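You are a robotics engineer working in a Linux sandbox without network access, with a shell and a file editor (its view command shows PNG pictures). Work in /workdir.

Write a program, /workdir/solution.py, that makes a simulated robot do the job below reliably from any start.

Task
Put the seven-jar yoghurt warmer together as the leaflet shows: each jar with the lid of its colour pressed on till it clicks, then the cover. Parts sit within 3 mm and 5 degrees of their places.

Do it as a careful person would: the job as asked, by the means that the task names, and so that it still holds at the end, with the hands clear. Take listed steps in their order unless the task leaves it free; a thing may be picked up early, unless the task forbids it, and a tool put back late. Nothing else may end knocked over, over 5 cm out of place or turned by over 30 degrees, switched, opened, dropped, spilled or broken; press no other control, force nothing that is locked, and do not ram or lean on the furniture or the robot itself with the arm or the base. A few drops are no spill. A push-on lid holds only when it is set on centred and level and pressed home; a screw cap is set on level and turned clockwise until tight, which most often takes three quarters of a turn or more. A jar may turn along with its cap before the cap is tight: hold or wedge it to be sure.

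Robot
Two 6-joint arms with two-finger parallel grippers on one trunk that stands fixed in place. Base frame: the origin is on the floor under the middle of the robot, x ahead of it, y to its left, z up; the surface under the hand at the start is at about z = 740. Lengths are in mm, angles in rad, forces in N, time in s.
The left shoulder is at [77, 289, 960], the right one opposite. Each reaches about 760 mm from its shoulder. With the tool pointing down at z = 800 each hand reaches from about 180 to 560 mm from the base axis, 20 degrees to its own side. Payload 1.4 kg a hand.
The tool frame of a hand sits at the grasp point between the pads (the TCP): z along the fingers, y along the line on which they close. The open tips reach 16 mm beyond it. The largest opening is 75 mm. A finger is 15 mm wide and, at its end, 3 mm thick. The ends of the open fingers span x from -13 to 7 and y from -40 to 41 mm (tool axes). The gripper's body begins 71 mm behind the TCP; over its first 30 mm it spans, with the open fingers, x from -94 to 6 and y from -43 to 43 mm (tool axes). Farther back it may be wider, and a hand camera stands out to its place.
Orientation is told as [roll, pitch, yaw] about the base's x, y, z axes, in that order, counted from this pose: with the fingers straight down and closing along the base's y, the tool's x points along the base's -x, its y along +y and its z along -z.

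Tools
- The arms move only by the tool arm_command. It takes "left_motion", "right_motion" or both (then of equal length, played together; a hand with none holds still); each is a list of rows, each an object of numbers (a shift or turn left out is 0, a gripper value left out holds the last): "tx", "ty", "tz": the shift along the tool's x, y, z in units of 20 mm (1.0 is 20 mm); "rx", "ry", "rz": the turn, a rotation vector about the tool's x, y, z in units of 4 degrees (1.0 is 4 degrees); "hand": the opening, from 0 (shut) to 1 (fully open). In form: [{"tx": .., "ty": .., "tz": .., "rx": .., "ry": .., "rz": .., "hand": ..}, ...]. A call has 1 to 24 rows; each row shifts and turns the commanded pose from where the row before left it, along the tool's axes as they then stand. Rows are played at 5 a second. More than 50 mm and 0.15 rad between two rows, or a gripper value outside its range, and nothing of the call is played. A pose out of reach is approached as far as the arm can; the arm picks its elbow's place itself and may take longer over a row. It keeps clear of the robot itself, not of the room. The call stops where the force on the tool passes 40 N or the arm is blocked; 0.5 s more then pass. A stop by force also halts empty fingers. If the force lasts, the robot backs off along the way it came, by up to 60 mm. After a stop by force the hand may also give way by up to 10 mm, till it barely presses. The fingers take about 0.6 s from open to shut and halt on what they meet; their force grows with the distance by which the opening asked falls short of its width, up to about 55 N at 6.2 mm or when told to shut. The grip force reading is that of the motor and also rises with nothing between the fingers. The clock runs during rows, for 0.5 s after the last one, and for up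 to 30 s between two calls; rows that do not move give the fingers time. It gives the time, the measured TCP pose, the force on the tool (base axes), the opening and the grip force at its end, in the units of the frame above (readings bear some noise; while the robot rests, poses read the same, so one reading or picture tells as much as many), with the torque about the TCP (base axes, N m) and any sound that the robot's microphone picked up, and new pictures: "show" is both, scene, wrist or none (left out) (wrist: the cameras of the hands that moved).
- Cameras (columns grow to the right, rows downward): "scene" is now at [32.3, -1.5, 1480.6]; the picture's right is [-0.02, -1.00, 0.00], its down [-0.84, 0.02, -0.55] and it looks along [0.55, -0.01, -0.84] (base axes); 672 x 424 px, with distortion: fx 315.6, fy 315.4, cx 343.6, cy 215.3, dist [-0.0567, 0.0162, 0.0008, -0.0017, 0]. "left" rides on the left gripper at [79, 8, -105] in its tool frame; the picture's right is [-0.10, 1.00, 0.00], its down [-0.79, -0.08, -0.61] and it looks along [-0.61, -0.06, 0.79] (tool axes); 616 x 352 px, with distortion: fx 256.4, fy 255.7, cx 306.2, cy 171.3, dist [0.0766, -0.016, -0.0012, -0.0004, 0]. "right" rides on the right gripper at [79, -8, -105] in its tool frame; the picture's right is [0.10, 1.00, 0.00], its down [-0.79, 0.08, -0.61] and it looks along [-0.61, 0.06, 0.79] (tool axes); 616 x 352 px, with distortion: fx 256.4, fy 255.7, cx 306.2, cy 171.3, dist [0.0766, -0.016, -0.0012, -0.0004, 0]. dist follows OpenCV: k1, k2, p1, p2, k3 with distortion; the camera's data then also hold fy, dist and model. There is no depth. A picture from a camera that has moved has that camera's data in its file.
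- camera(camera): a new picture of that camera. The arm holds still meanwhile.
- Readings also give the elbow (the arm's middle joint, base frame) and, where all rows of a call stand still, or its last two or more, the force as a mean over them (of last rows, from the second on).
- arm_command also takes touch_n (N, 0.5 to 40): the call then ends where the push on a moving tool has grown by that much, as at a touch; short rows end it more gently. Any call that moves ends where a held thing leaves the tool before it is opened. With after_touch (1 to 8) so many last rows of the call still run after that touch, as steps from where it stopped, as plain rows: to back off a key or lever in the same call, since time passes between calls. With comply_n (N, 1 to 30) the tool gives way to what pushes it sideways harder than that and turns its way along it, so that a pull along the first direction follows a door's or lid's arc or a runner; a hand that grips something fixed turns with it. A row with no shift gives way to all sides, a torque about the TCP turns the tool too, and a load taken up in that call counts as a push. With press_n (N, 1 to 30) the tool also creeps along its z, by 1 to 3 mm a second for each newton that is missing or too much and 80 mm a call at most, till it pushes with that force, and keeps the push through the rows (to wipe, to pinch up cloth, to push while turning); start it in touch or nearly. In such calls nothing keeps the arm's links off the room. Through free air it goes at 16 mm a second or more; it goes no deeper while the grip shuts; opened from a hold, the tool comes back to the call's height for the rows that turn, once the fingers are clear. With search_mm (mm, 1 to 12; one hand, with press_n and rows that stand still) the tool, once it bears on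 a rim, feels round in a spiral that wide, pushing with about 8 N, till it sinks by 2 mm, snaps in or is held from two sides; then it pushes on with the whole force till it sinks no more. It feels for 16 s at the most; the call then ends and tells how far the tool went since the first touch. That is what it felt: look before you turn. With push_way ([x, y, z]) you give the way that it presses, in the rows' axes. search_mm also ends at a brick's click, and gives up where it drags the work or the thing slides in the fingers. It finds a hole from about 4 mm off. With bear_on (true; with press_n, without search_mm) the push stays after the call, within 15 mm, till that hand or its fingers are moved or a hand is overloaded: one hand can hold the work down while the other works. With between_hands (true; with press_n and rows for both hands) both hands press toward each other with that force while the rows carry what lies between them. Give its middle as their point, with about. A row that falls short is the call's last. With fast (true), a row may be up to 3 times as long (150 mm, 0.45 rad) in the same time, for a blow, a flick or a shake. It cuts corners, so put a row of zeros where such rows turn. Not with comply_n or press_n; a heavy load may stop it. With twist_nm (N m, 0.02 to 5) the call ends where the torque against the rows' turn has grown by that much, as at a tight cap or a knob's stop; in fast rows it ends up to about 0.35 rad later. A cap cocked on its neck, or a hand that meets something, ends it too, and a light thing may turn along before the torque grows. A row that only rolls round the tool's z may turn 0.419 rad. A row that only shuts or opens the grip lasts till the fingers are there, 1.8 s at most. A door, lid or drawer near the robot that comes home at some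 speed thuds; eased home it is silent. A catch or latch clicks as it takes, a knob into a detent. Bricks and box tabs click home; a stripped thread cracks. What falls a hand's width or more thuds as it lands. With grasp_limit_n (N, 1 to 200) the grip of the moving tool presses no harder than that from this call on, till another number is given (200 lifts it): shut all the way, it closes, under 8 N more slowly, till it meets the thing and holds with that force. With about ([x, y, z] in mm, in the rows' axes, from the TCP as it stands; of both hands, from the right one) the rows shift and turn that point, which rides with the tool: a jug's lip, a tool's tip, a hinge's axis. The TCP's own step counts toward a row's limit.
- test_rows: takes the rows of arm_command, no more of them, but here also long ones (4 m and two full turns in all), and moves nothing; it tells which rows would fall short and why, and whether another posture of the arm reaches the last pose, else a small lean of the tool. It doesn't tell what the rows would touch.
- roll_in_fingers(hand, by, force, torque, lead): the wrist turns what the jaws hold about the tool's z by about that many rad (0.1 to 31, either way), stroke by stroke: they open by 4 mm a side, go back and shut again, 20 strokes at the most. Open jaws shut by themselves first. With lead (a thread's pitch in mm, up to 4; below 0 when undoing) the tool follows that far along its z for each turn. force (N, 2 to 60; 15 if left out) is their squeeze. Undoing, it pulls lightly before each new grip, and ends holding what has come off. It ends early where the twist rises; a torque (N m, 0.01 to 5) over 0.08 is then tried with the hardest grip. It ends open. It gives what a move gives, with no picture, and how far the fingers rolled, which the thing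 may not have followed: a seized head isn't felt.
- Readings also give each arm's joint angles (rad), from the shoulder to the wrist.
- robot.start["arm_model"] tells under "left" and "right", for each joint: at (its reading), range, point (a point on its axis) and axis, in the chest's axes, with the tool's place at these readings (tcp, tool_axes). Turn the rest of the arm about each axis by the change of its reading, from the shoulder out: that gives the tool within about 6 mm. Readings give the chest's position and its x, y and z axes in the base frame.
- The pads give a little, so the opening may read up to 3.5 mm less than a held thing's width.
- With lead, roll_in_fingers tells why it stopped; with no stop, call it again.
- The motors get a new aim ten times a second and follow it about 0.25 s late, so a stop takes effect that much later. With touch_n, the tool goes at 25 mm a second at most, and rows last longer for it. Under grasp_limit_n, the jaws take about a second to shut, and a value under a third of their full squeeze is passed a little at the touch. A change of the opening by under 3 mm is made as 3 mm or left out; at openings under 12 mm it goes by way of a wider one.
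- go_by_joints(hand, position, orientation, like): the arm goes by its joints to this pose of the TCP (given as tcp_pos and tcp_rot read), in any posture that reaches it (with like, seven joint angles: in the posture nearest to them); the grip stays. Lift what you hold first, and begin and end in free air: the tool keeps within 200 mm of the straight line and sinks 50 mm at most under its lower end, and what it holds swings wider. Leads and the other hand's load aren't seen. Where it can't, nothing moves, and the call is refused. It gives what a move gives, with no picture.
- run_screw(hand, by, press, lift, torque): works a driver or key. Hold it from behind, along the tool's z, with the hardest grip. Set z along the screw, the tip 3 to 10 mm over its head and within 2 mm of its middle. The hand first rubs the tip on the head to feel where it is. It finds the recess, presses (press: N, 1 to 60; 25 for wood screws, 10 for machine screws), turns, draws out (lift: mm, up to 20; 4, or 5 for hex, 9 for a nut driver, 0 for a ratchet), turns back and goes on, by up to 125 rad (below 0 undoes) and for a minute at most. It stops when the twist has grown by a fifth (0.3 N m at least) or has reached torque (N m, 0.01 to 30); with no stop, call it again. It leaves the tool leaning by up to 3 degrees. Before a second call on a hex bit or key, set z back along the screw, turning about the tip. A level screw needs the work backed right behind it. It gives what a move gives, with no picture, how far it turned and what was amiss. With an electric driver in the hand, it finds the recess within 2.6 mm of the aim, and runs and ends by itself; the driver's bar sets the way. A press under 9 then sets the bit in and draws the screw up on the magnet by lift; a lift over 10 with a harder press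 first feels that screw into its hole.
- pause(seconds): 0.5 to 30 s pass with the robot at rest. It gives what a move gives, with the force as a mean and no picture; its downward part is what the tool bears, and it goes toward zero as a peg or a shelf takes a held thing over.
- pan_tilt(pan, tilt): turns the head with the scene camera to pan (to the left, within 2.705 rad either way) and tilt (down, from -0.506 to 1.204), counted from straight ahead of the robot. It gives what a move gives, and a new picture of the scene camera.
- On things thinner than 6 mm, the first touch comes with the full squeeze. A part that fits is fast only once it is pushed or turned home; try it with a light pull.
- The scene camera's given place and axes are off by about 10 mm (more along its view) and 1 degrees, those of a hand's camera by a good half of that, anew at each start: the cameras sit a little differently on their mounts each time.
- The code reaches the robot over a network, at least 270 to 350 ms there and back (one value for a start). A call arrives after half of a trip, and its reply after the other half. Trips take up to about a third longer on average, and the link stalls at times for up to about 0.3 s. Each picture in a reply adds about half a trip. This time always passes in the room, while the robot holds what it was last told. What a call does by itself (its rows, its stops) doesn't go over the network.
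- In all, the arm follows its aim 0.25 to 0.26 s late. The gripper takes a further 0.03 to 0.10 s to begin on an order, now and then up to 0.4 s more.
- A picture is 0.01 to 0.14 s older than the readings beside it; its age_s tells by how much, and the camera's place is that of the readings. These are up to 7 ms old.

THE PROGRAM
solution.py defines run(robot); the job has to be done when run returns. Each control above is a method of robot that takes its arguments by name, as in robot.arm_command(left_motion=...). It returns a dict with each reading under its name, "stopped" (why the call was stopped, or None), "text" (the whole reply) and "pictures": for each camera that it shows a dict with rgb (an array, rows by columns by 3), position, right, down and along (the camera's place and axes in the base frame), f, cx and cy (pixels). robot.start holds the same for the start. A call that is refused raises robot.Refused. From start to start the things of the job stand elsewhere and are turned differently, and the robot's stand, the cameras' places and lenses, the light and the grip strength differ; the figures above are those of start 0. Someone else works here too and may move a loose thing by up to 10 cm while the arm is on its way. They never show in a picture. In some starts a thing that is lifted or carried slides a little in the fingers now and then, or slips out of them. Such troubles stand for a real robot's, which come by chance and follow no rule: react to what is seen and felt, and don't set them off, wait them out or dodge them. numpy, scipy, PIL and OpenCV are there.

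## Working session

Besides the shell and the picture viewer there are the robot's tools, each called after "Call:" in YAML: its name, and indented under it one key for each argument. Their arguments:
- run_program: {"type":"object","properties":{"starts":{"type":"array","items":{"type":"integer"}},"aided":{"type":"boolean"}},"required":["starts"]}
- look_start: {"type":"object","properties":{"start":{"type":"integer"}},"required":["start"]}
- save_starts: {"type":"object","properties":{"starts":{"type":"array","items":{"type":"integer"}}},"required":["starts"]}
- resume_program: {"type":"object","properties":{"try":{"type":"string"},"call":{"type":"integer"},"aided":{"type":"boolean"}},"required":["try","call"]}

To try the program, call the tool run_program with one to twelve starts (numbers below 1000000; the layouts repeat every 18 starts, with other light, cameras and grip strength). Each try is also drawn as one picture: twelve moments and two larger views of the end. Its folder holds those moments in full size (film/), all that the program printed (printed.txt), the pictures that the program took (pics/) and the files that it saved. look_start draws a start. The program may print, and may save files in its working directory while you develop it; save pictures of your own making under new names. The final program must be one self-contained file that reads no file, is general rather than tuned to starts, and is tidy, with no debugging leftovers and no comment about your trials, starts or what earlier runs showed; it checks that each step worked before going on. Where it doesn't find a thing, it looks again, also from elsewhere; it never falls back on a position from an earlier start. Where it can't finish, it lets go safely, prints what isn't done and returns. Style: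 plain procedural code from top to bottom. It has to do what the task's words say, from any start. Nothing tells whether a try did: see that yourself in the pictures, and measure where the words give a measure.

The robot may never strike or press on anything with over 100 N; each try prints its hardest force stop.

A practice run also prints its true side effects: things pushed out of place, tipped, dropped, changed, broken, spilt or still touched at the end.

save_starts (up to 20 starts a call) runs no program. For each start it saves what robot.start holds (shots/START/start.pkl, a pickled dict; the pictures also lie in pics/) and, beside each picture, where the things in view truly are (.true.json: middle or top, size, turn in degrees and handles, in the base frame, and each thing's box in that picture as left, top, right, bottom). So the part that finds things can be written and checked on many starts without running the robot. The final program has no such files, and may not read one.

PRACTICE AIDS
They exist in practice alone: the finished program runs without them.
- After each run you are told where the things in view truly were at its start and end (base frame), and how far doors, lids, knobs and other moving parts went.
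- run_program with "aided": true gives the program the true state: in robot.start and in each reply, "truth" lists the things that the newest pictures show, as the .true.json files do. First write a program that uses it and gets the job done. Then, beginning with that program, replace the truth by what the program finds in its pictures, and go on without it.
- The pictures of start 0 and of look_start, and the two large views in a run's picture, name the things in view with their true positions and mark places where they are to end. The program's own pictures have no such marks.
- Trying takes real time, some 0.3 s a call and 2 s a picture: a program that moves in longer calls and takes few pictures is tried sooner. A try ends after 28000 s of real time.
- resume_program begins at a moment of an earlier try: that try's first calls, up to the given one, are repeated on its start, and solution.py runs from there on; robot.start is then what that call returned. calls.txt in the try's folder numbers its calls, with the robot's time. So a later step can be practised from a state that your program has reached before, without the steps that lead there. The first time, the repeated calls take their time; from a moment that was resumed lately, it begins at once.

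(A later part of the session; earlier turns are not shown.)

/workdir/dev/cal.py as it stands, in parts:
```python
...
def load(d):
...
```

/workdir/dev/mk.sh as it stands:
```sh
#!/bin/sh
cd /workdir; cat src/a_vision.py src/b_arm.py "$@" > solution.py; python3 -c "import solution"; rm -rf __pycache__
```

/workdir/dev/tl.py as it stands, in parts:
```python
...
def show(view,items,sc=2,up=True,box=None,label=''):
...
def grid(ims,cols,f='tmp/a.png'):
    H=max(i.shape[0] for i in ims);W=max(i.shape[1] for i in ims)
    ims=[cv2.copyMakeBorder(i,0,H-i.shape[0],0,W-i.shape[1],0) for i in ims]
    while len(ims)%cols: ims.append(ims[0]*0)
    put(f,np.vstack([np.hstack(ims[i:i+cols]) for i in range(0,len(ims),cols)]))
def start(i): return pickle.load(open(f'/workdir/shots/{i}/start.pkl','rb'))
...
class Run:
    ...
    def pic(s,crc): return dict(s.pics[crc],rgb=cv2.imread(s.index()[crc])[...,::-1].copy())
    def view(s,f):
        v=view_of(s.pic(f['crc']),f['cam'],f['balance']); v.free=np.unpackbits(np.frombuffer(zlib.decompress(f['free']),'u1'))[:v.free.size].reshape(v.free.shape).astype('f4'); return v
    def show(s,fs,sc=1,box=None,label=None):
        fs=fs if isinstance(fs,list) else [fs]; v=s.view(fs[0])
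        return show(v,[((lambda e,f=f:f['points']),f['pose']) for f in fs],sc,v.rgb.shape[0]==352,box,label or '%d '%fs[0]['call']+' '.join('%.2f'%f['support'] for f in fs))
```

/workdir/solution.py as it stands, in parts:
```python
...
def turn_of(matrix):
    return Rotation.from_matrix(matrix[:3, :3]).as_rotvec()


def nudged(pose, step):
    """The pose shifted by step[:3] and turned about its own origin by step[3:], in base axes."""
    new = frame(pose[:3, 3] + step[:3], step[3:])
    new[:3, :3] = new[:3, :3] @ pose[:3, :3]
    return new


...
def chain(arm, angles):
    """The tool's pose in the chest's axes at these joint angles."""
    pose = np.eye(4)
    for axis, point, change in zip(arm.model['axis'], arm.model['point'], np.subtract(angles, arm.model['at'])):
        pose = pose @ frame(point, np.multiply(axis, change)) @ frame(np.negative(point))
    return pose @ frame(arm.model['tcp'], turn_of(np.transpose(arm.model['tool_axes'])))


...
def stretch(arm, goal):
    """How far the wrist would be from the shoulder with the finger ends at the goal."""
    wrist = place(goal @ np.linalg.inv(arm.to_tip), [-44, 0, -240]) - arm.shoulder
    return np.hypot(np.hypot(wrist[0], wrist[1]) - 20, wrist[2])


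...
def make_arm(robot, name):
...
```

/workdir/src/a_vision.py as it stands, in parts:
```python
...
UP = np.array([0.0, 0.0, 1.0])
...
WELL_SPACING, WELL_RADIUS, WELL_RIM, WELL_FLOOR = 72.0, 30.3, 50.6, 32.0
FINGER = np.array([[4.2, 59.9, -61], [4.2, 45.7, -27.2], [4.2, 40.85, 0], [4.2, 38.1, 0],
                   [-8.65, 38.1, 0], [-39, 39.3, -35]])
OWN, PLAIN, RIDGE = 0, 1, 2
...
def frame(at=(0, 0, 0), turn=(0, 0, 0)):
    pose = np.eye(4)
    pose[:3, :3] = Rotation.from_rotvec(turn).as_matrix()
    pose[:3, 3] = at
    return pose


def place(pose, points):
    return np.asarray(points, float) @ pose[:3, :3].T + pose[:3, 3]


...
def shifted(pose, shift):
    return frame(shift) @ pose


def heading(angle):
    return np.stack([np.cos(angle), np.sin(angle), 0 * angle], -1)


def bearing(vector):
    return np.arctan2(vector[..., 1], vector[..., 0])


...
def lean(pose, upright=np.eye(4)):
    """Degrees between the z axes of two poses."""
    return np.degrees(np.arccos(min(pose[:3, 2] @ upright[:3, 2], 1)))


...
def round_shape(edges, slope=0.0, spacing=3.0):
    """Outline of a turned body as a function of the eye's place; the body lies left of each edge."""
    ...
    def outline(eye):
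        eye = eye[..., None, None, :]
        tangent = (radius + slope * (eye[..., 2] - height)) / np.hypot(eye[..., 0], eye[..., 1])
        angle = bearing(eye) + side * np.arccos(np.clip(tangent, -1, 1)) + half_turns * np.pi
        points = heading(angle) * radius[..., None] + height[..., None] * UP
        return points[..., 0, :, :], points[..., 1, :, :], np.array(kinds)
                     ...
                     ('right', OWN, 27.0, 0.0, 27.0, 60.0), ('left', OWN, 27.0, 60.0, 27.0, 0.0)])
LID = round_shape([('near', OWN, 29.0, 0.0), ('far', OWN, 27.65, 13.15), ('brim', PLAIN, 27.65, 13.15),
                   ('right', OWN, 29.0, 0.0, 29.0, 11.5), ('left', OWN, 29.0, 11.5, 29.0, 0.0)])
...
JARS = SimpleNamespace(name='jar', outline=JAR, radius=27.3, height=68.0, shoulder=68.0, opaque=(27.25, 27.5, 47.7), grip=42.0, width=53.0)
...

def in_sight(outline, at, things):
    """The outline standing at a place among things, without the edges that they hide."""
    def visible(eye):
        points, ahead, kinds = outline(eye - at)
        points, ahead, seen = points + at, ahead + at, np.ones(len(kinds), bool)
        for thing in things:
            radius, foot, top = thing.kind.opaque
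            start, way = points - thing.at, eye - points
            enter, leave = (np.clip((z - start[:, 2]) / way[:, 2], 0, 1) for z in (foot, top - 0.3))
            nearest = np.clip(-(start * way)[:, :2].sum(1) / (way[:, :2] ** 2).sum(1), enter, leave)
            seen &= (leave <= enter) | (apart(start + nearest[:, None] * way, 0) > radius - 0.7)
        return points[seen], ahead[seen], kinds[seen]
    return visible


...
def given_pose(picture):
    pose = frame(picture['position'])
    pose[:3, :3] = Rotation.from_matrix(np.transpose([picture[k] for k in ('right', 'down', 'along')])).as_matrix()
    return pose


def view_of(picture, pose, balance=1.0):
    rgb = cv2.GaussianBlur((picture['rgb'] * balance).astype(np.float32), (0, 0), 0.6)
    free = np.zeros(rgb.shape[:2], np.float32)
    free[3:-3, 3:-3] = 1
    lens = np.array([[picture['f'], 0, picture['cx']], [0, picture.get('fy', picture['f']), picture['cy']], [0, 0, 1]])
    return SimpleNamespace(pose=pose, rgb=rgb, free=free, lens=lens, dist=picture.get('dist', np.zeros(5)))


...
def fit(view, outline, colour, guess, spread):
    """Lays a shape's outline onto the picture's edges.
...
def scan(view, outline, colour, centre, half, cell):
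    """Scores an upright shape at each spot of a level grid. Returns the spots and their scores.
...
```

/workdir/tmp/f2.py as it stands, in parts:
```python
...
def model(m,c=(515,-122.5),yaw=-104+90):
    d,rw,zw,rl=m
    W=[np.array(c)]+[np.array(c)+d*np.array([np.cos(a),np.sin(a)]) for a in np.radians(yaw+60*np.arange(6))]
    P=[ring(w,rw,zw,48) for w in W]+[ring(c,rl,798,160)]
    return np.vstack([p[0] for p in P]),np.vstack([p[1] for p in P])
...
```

View /workdir/tmp/a.png

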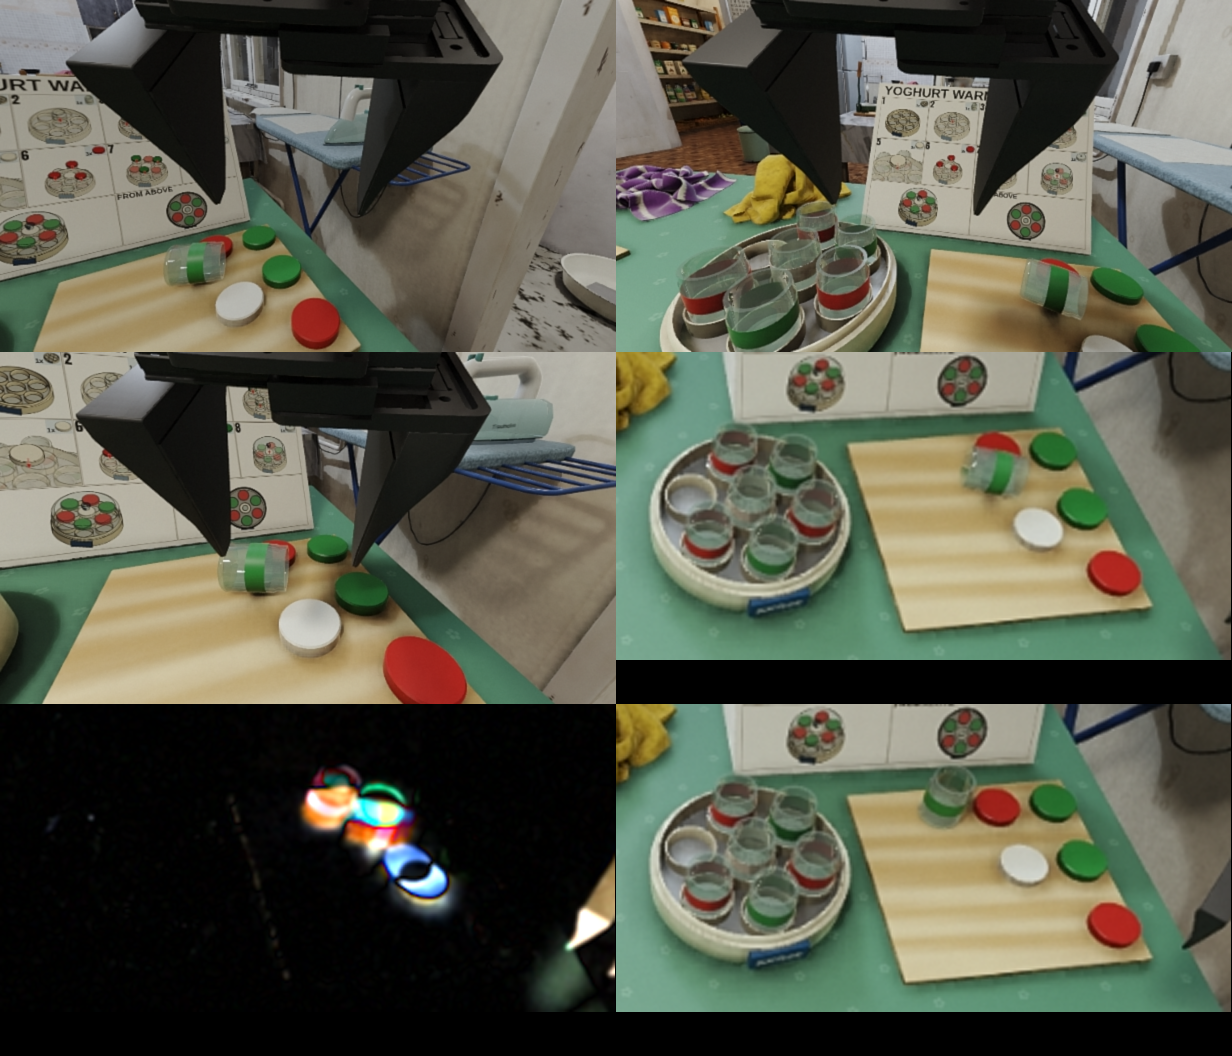

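```bash
cd /workdir && cat > dev/sl.py <<'E'
# per held thing: gap, and how the hold changed from look to look (tip axes), for slides
import sys; sys.path.insert(0,'/workdir/dev')
from tl import *
for d in sorted(glob.glob('/workdir/runs/'+sys.argv[1]+'*')):
    R=Run(d); out=[]; cur=None
    for i,(n,k,r) in enumerate(R.log):
        if n!='arm_command': continue
        h='left' if 'left_motion' in k else 'right'
        if r['by'][-3:-1]==['pick','grip']: cur=['%d g%.1f'%(i,r[h+'_finger_gap'])]; out.append(cur)
        fs=[f for f in R.fits if f['call']==i and 'see_held' in f['by']]
        if fs and cur is not None:
            dd=np.linalg.norm((fs[-1]['pose']-fs[0]['guess'])[:3,3]); a=lean(fs[-1]['pose'],fs[0]['guess'])
            if dd>2.5 or a>3 or len(fs)>1: cur.append('%d:%.0fmm,%.0fdeg%s'%(i,dd,a,'*'*(len(fs)>1)))
        if r['stopped'] and 'left the tool' in r['stopped']: cur.append('SLIP@%d'%i)
    print(d[14:],' | '.join(' '.join(c) for c in out))
E
python3 dev/sl.py 014; python3 dev/sl.py 015; python3 dev/lg.py 015_start12 296 335 x | cut -c1-170; python3 dev/lg.py 014_start1 14 24 x | cut -c1-200
```

```text
014_start0 19 g52.2 | 33 g52.2 | 47 g53.0 | 66 g53.0 | 82 g53.0 | 99 g51.8 | 113 g52.0 | 129 g56.5 SLIP@136
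014_start1 18 g52.2 SLIP@19
014_start12 18 g52.6 | 32 g52.1 | 47 g53.1 | 67 g52.9 | 83 g52.9 | 99 g51.8 | 115 g52.1 | 130 g56.6 | 155 g56.6 | 175 g56.6 SLIP@182
015_start1 19 g52.2 | 35 g51.8 | 52 g53.3 | 67 g53.3 | 81 g52.9 | 95 g51.8 | 113 g52.2 SLIP@114
015_start12 19 g52.6 | 33 g52.2 | 48 g53.1 | 63 g53.1 | 78 g52.9 | 96 g51.8 | 111 g52.1 | 128 g56.6 | 149 g56.4 | 169 g56.4 | 193 g56.8 | 208 g56.6 | 231 g56.8 | 252 g56.8 | 274 g56.4 | 288 g56.8 | 311 g30.8 | 324 g30.5
296 692s carry_out>put_in>bear_down r2 [532.2 -82.2 849.5] F[3 1 7] g56.8 |gj 535,-80,772 t0 |gl 536,-80,832 t0
297 693s carry_out>put_in>bear_down r2 [532.7 -83.5 848.4] F[-4 -2 9] g56.8 |gj 535,-80,772 t0 |gl 536,-80,832 t0
298 694s carry_out>put_in>bear_down r1 [532.6 -83. 847.9] F[-6 -3 12] g56.8 |gj 535,-80,772 t0 |gl 536,-80,832 t0
299 695s carry_out>put_in>bear_down r1 [532.7 -83. 847.7] F[-3 -2 15] g56.8 |gj 535,-80,772 t0 |gl 536,-80,832 t0
300 696s carry_out>put_in>bear_down r1 [532.7 -82.9 847.1] F[-1 -1 18] g56.8 |gj 536,-80,772 t0 |gl 536,-80,832 t0
301 697s carry_out>put_in>bear_down r1 [532.7 -82.4 846.6] F[-6 -3 19] g56.8 |gj 536,-80,772 t0 |gl 536,-80,832 t0
302 698s carry_out>put_in>bear_down r1 [532. -82.5 845.5] F[-1 -1 20] g56.8 heard: snap |gj 536,-80,772 t0 |gl 536,-80,831 t0
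303 700s put_in>let_go>grip r1 [532.3 -82.6 848.3] F[-2 -1 1] g65.8 |gj 536,-80,772 t0 |gl 536,-80,831 t0
304 702s put_in>let_go.m r3 [530.9 -84.2 859. ] F[-4 -2 -1] g65.8 |gl 536,-80,831 t0 |gj 536,-80,772 t0
305 706s withdraw>travel.m r18 [247.5 -488.2 982.5] F[0 2 -1] g65.8
306 0s carry_out>fetch>head_view
307 710s pick>travel.m l11 [414.3 314.4 892.2] F[-1 0 -1] g47.5
308 712s fetch>pick.m l6 [483.3 317.3 869. ] F[-1 1 1] g47.5 |wv 484,317,750 t0
309 715s fetch>pick>lower l8 [480.8 316.5 839.7] F[0 -1 0] g47.5 |wv 484,317,750 t0
310 716s fetch>pick.m l2 [480.7 316.5 839.7] F[0 0 1] g47.5 |wv 484,317,750 t0
311 719s fetch>pick>grip l1 [480.8 316.4 839.6] F[0 0 2] g30.8 |wv 484,317,750 t0
312 724s set_down>travel.m l21 [304.5 77.7 867.5] F[0 0 0] g30.8 |wv 303,72,774 t1
313 727s fetch>set_down>lower l12 [307.8 74.2 831.2] F[1 0 1] g30.8 STOP row 12 (left hand): the force on the tool changed by as muc |wv 307,69,740 t0
314 728s fetch>set_down>lower l3 [308.6 74.2 831.5] F[0 0 -1] g30.8 STOP row 3 (left hand): the force on the tool changed by as much |wv 308,69,740 t0
315 730s set_down>let_go>grip l1 [309. 74.2 831.4] F[1 0 0] g39.8 |wv 308,69,740 t0
316 731s set_down>let_go.m l3 [308.4 74.7 868.3] F[0 1 -1] g39.8 |wv 308,69,740 t0
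317 736s withdraw>travel.m l18 [244.1 487.8 989.4] F[-2 -2 -2] g39.8
318 0s carry_out>fetch>head_view
319 742s pick>travel.m r21 [270.8 15.2 889.1] F[-2 -1 0] g46.8
320 744s fetch>pick.m r6 [307.3 68.5 864.6] F[0 0 1] g46.8 |wv 308,69,740 t0
321 747s fetch>pick>lower r8 [305.5 67. 831.4] F[-1 0 1] g46.8 |wv 308,69,740 t0
322 748s fetch>pick.m r2 [305.5 66.9 831.4] F[1 1 1] g46.8 |wv 308,69,740 t0
323 749s pick>settle.m r1 [308.4 67.8 832.6] F[-1 -1 0] g46.8 |wv 308,69,740 t0
324 751s fetch>pick>grip r1 [308.5 68.1 833. ] F[0 1 2] g30.5 |wv 308,69,740 t0
325 755s put_in>travel.m r16 [446.8 -143.8 963.2] F[-4 -2 -3] g30.5 |wv 446,-142,871 t1 |rl 431,-179,831 t0
326 757s carry_out>put_in.m r2 [483.6 -132.3 954.2] F[-5 -2 -3] g30.5 |wv 484,-130,861 t1 |wl 484,-130,831 t0
327 759s put_in>align.m r7 [483.3 -132.8 896.6] F[-1 0 -1] g30.5 |wv 483,-131,804 t1 |wl 484,-130,831 t0
328 761s put_in>align.m r3 [482.3 -133.4 896.5] F[-1 0 -2] g30.5 |wv 482,-131,802 t1 |wl 484,-130,831 t0
329 764s carry_out>put_in>lower r5 [483.2 -132.8 881.9] F[0 0 0] g30.5 |wv 483,-131,789 t1 |wl 484,-130,831 t0
330 765s put_in>let_go>grip r1 [483.5 -132.5 881.4] F[2 1 0] g40.5 |wl 484,-130,831 t0 |wv 484,-129,788 t0
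331 766s put_in>let_go.m r3 [484.3 -132.6 918.6] F[-1 0 -1] g40.5 |wl 484,-130,831 t0 |wv 484,-129,788 t0
332 768s inspect>travel.m r4 [450.5 -145.6 928.6] F[1 1 0] g75.0 |wl 484,-130,831 t0 |rl 431,-179,831 t0
333 773s withdraw>travel.m r14 [249. -487.4 984.1] F[1 -1 0] g75.0
14 56s pick>travel.m r10 [382.9 -337.1 887.8] F[-1 0 -1] g69.1
15 59s fetch>pick.m r5 [421.5 -343.4 844.1] F[0 0 0] g69.1 |wj 425,-343,750 t0
16 63s fetch>pick>lower r10 [422.2 -344.6 807.5] F[0 0 1] g69.1 |wj 425,-343,750 t0
17 64s fetch>pick.m r2 [422.1 -344.8 807.6] F[0 0 1] g69.1 |wj 425,-343,750 t0
18 67s fetch>pick>grip r1 [421.3 -345. 807.3] F[-1 0 1] g52.2 |wj 424,-344,750 t0
19 68s put_in>travel.m r14 [423. -344.5 924.3] F[2 1 0] g0.0 STOP row 5 : the held thing left the tool; the comma |wj 424,-339,750 t0
20 70s recover.m r2 [422.6 -344.8 963.2] F[2 -1 0] g0.0 |wj 424,-339,750 t0
21 72s head_view>travel.m r8 [250.2 -488.7 989.5] F[1 -1 1] g0.0
22 0s recover>head_view
23 79s set_down>travel.m r24 [333.6 47.2 835.7] F[1 0 1] g0.0
```

```bash
cd /workdir && python3 - <<'E'
import sys; sys.path.insert(0,'/workdir/dev')
from tl import *
R=Run('/workdir/runs/015_start1')
m=R.log[0][2]['arm_model']['right']
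for k in m: print(k,np.round(m[k],3).tolist())
print([t for t in R.log[0][2]['truth'] if 'warmer' in t['name']])
E=pickle.load(open(R.d+'/ev.pkl','rb'))
e=E[0]; print(e['name'],e['after'][0].keys(), e['after'][0]['arms'][0].keys())
E
```

```text
at [-0.719, 0.071, 0.0, 1.555, 1.509, 1.578, -0.717]
range [[-2.583, 3.019], [-1.536, 2.059], [0.0, 0.0], [0.035, 3.054], [-1.536, 1.536], [0.035, 3.107], [-2.059, 2.059]]
point [[60.0, -300.0, -40.9], [75.1, -313.2, 0.0], [75.1, -313.2, 0.0], [89.2, -325.6, 263.3], [275.8, -488.9, 309.5], [305.9, -515.2, 235.8], [276.1, -489.6, 200.2]]
axis [[0.0, 0.0, 1.0], [0.659, 0.752, 0.0], [0.0, 0.0, 0.0], [0.659, 0.752, 0.0], [0.659, 0.752, 0.0], [-0.752, 0.659, -0.006], [-0.001, -0.01, -1.0]]Traceback (most recent call last):
  File "<stdin>", line 5, in <module>
    return _wrapfunc(a, 'round', decimals=decimals, out=out)
    return _wrapit(obj, method, *args, **kwds)
    result = getattr(arr, method)(*args, **kwds)
numpy._core._exceptions._UFuncOutputCastingError: Cannot cast ufunc 'multiply' output from dtype('float64') to dtype('bool') with casting rule 'same_kind'
```

```bash
cd /workdir && python3 - <<'E'
p='/workdir/src/a_vision.py'; s=open(p).read()
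s=s.replace('''LID = round_shape([''','''FALLEN_JAR = round_shape([('near', OWN, 27.25, 27.5), ('brim', OWN, 27.25, 47.7),
                          ('right', OWN, 27.25, 27.5, 27.25, 47.7), ('left', OWN, 27.25, 47.7, 27.25, 27.5),
                          ('ring', PLAIN, 25.6, 68.0), ('ring', PLAIN, 22.15, 68.0), ('ring', PLAIN, 26.5, 0.0),
                          ('right', PLAIN, 25.5, 60.0, 25.5, 67.0), ('left', PLAIN, 25.5, 67.0, 25.5, 60.0),
                          ('right', PLAIN, 27.0, 2.0, 27.0, 26.0), ('left', PLAIN, 27.0, 26.0, 27.0, 2.0)])
LID = round_shape([''')
s=s.replace('''def in_sight(outline, at, things):''','''def posed(outline, pose):
    def moved(eye):
        points, ahead, kinds = outline(place(np.linalg.inv(pose), eye))
        return place(pose, points), place(pose, ahead), kinds
    return moved


def lying(yaw):
    """The pose of a jar on its side with its mouth toward yaw and its band over the origin."""
    return frame(JARS.radius * UP - BAND_MIDDLE * heading(yaw), np.pi / 2 * heading(yaw + np.pi / 2))


def in_sight(outline, at, things):''')
s=s.replace("FINGER = np.array","BAND_MIDDLE = 37.6\nFINGER = np.array")
open(p,'w').write(s)
E
cat > tmp/w3.py <<'E'
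import sys; sys.path.insert(0,'/workdir/dev')
from tl import *
R=Run('/workdir/runs/015_start1')
def find_fallen(view, colour, centre, half, cell):
    yaws=np.radians(np.arange(0,180,15))
    scans=[scan(view,posed(FALLEN_JAR,lying(yaw)),colour,centre,half,cell) for yaw in yaws]
    spots=scans[0][0]; sc=np.array([s[1] for s in scans]); best=sc.max(0)
    pk=np.argwhere((best==maximum_filter(best,7))&(best>0.03)); pk=sorted(pk,key=lambda ij:-best[tuple(ij)])[:4]
    out=[]
    for i,j in pk:
        for flip in (0,np.pi):
            g=shifted(lying(yaws[sc[:,i,j].argmax()]+flip),spots[i,j])
            p,s=fit(view,FALLEN_JAR,colour,g,[4,4,5,2,2,7]); p,s=fit(view,FALLEN_JAR,colour,p,[2,2,2,1,1,2])
            out.append((s,best[i,j],p)); print('   ',round(s,2),round(best[i,j],2),place(p,34*UP).round(),np.degrees(bearing(p[:3,2])).round())
    return max(out,key=lambda o:o[0]*o[1])
ims=[]
for c,centre,half in [(117,[455,-30,747],(225,615)),(118,[560,-470,747],(60,60)),(124,[560,-470,747],(60,60))]:
    p=R.pic(list(R.log[c][2]['pictures'].values())[0]['crc']); f=[f for f in R.fits if f['call']==c]
    v=R.view(f[0]) if f else view_of(p,given_pose(p))
    t=time.time(); s,b,pose=find_fallen(v,'green',np.array(centre,float),half,4); print(c,time.time()-t)
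    ims.append(show(v,[(FALLEN_JAR,pose)],4 if c!=117 else 8,c!=117,(400,360)))
grid(ims,3)
E
rm -f tmp/a.png; python3 tmp/w3.py
```

```text
    0.55 0.5 [ 564. -498.  774.] 77.0
    0.57 0.5 [ 566. -493.  773.] -106.0
    0.33 0.3 [588. 364. 774.] 29.0
    0.37 0.3 [594. 367. 774.] -145.0
    0.33 0.27 [ 589. -582.  774.] 129.0
    0.29 0.27 [ 584. -576.  774.] -51.0
    0.24 0.26 [ 499. -584.  774.] 145.0
    0.29 0.26 [ 494. -581.  773.] -35.0
117 14.243918180465698
    0.43 0.39 [ 569. -475.  765.] 70.0
    0.66 0.39 [ 570. -468.  766.] -109.0
    0.22 0.17 [ 519. -463.  775.] 94.0
    0.21 0.17 [ 518. -455.  776.] -97.0
    0.14 0.15 [ 619. -472.  777.] 93.0
    0.25 0.15 [ 629. -462.  790.] -87.0
    0.19 0.07 [ 592. -529.  772.] 121.0
    0.18 0.07 [ 581. -522.  775.] -53.0
118 1.502864122390747
    0.47 0.55 [ 574. -481.  770.] 70.0
    0.7 0.55 [ 575. -473.  772.] -108.0
    0.18 0.18 [ 523. -470.  778.] 86.0
    0.26 0.18 [ 533. -462.  772.] -103.0
    0.2 0.05 [ 586. -530.  773.] 121.0
    0.22 0.05 [ 578. -522.  772.] -44.0
    0.3 0.03 [ 607. -491.  766.] 65.0
    0.28 0.03 [ 627. -498.  774.] -127.0
124 1.4964332580566406
```

View /workdir/tmp/a.png

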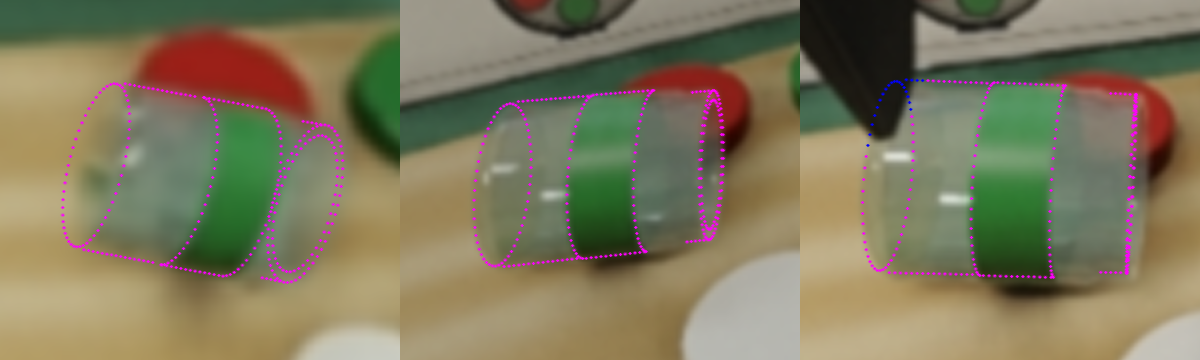

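```bash
cd /workdir && cat > tmp/w4.py <<'E'
import sys; sys.path.insert(0,'/workdir/dev')
from tl import *
R=Run('/workdir/runs/015_start1')
ims=[]
v=R.view([f for f in R.fits if f['call']==124][0])
for yaw in (-108,72):
    g=shifted(lying(np.radians(yaw)),[574,-477,745]); p,s=fit(v,FALLEN_JAR,'green',g,[4,4,5,2,2,7]); p,s=fit(v,FALLEN_JAR,'green',p,[2,2,2,1,1,2])
    ims.append(show(v,[(FALLEN_JAR,p)],5,True,(420,330),'%d %.2f'%(yaw,s)))
raw=R.pic([f for f in R.fits if f['call']==124][0]['crc'])['rgb'][::-1,::-1]
ims.append(cv2.resize(raw[183:249,212:296],None,fx=5,fy=5,interpolation=cv2.INTER_CUBIC))
grid(ims,3)
E
rm -f tmp/a.png; python3 tmp/w4.py
```

```text
(no output)
```

View /workdir/tmp/a.png

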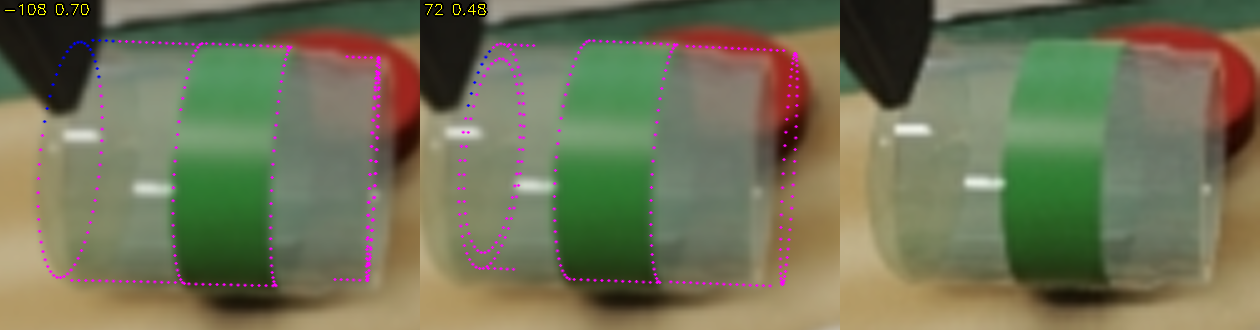

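```bash
cd /workdir && dev/mk.sh src/c_job.py && cat > dev/ik.py <<'E'
import sys; sys.path[:0]=['/workdir/dev','/workdir']
from tl import *
import importlib.util
spec=importlib.util.spec_from_file_location('S','/workdir/solution.py'); S=importlib.util.module_from_spec(spec); spec.loader.exec_module(S)
from types import SimpleNamespace as NS
def arm_of(name='right',s=1): return S.make_arm(NS(start=start(s)),name)
def ik(arm,goal,q0):
    tool=S.shifted(goal@np.linalg.inv(arm.to_tip),-np.array(arm.robot.start['chest position']))
    def f(x):
        e=np.linalg.inv(tool)@S.chain(arm,np.insert(x,2,0)); return np.r_[e[:3,3],200*turn_of(e)]
    r=least_squares(f,np.delete(q0,2)); q=np.insert(r.x,2,0); R=np.array(arm.model['range'])
    m=np.delete(np.minimum(q-R[:,0],R[:,1]-q),2)
    return q,np.linalg.norm(r.fun),m
def path(arm,goals,q,label=''):
    here=S.shifted(S.chain(arm,q),arm.robot.start['chest position'])@arm.to_tip
    for g in goals:
        way=np.r_[(g-here)[:3,3],turn_of(g@np.linalg.inv(here))]; worst=(9,0); E=0
        for s in np.linspace(0,1,7)[1:]:
            q,e,m=ik(arm,nudged(here,way*s),q); worst=min(worst,(m.min().round(2),int(m.argmin()))); E=max(E,e)
        print(label,q.round(2),'err %.0f'%E,'margin',float(worst[0]),worst[1],'end %.2f'%m.min(),'stretch %.0f'%S.stretch(arm,g)); here=g
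    return q
E
cat > tmp/k1.py <<'E'
import sys; sys.path.insert(0,'/workdir/dev')
from ik import *
arm=arm_of(); q0=np.array(arm.model['at']); hp=S.hand_pose; r=np.radians
for y in (-190,):
  at=np.array([275,y,760.])
  for t in (0,20,40): path(arm,[hp([500,-400,790],0,t),hp(at,r(90),t)],q0,'lay t%d'%t)
  for h in (90,-90):
    path(arm,[hp(at+110*UP,r(90),10),hp(at+110*UP,r(h/3),0),hp(at+80*UP,r(h),-38),hp(at,r(h),-38),hp(at+60*UP,r(h),-38),hp([310,70,820],r(57),52)],q0,'A h%d'%h)
E
python3 tmp/k1.py
```

```text
lay t0 [-0.2   1.04  0.    0.96  1.14  1.57 -0.2 ] err 0 margin 0.16 3 end 0.40 stretch 483
lay t0 [ 0.62  0.32  0.    2.36  0.45  1.57 -0.95] err 0 margin 0.6 3 end 0.69 stretch 251
lay t20 [-0.23  0.68  0.    1.63  0.5   1.49 -0.22] err 0 margin 0.21 3 end 1.04 stretch 397
lay t20 [ 0.4   0.19  0.    2.54  0.28  1.25 -1.15] err 0 margin 0.52 2 end 0.52 stretch 212
lay t40 [-0.27  0.49  0.    2.1  -0.13  1.4  -0.21] err 0 margin 0.25 3 end 0.96 stretch 311
lay t40 [ 0.13  0.22  0.    2.61  0.2   0.88 -1.41] err 0 margin 0.44 2 end 0.44 stretch 198
A h90 [ 0.52 -0.05  0.    2.24  0.87  1.42 -1.05] err 0 margin 0.12 3 end 0.67 stretch 279
A h90 [ 0.48  0.13  0.    2.07  0.94  1.57 -0.04] err 0 margin 0.59 3 end 0.59 stretch 314
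A h90 [ 0.88  0.63  0.    1.85  1.21  1.98 -0.58] err 0 margin 0.33 3 end 0.33 stretch 356
A h90 [ 0.88  0.84  0.    1.87  0.97  1.98 -0.58] err 0 margin 0.37 3 end 0.56 stretch 353
A h90 [ 0.88  0.67  0.    1.86  1.15  1.98 -0.58] err 0 margin 0.39 3 end 0.39 stretch 353
A h90 [ 0.97  0.36  0.    2.34 -0.46  1.55 -0.02] err 0 margin 0.5 3 end 0.72 stretch 258
A h-90 [ 0.52 -0.05  0.    2.24  0.87  1.42 -1.05] err 0 margin 0.12 3 end 0.67 stretch 279
A h-90 [0.33 0.06 0.   2.15 0.93 1.57 0.86] err 0 margin 0.6 3 end 0.60 stretch 299
A h-90 [-0.17  0.17  0.    2.51  0.6   0.92  1.35] err 0 margin 0.55 2 end 0.55 stretch 217
A h-90 [-0.17  0.52  0.    2.55  0.2   0.92  1.35] err 0 margin 0.5 2 end 0.50 stretch 212
A h-90 [-0.17  0.25  0.    2.53  0.5   0.92  1.35] err 0 margin 0.5 2 end 0.53 stretch 213
A h-90 [ 0.97  0.36  0.    2.34 -0.46  1.55 -0.02] err 0 margin 0.5 2 end 0.72 stretch 258
```

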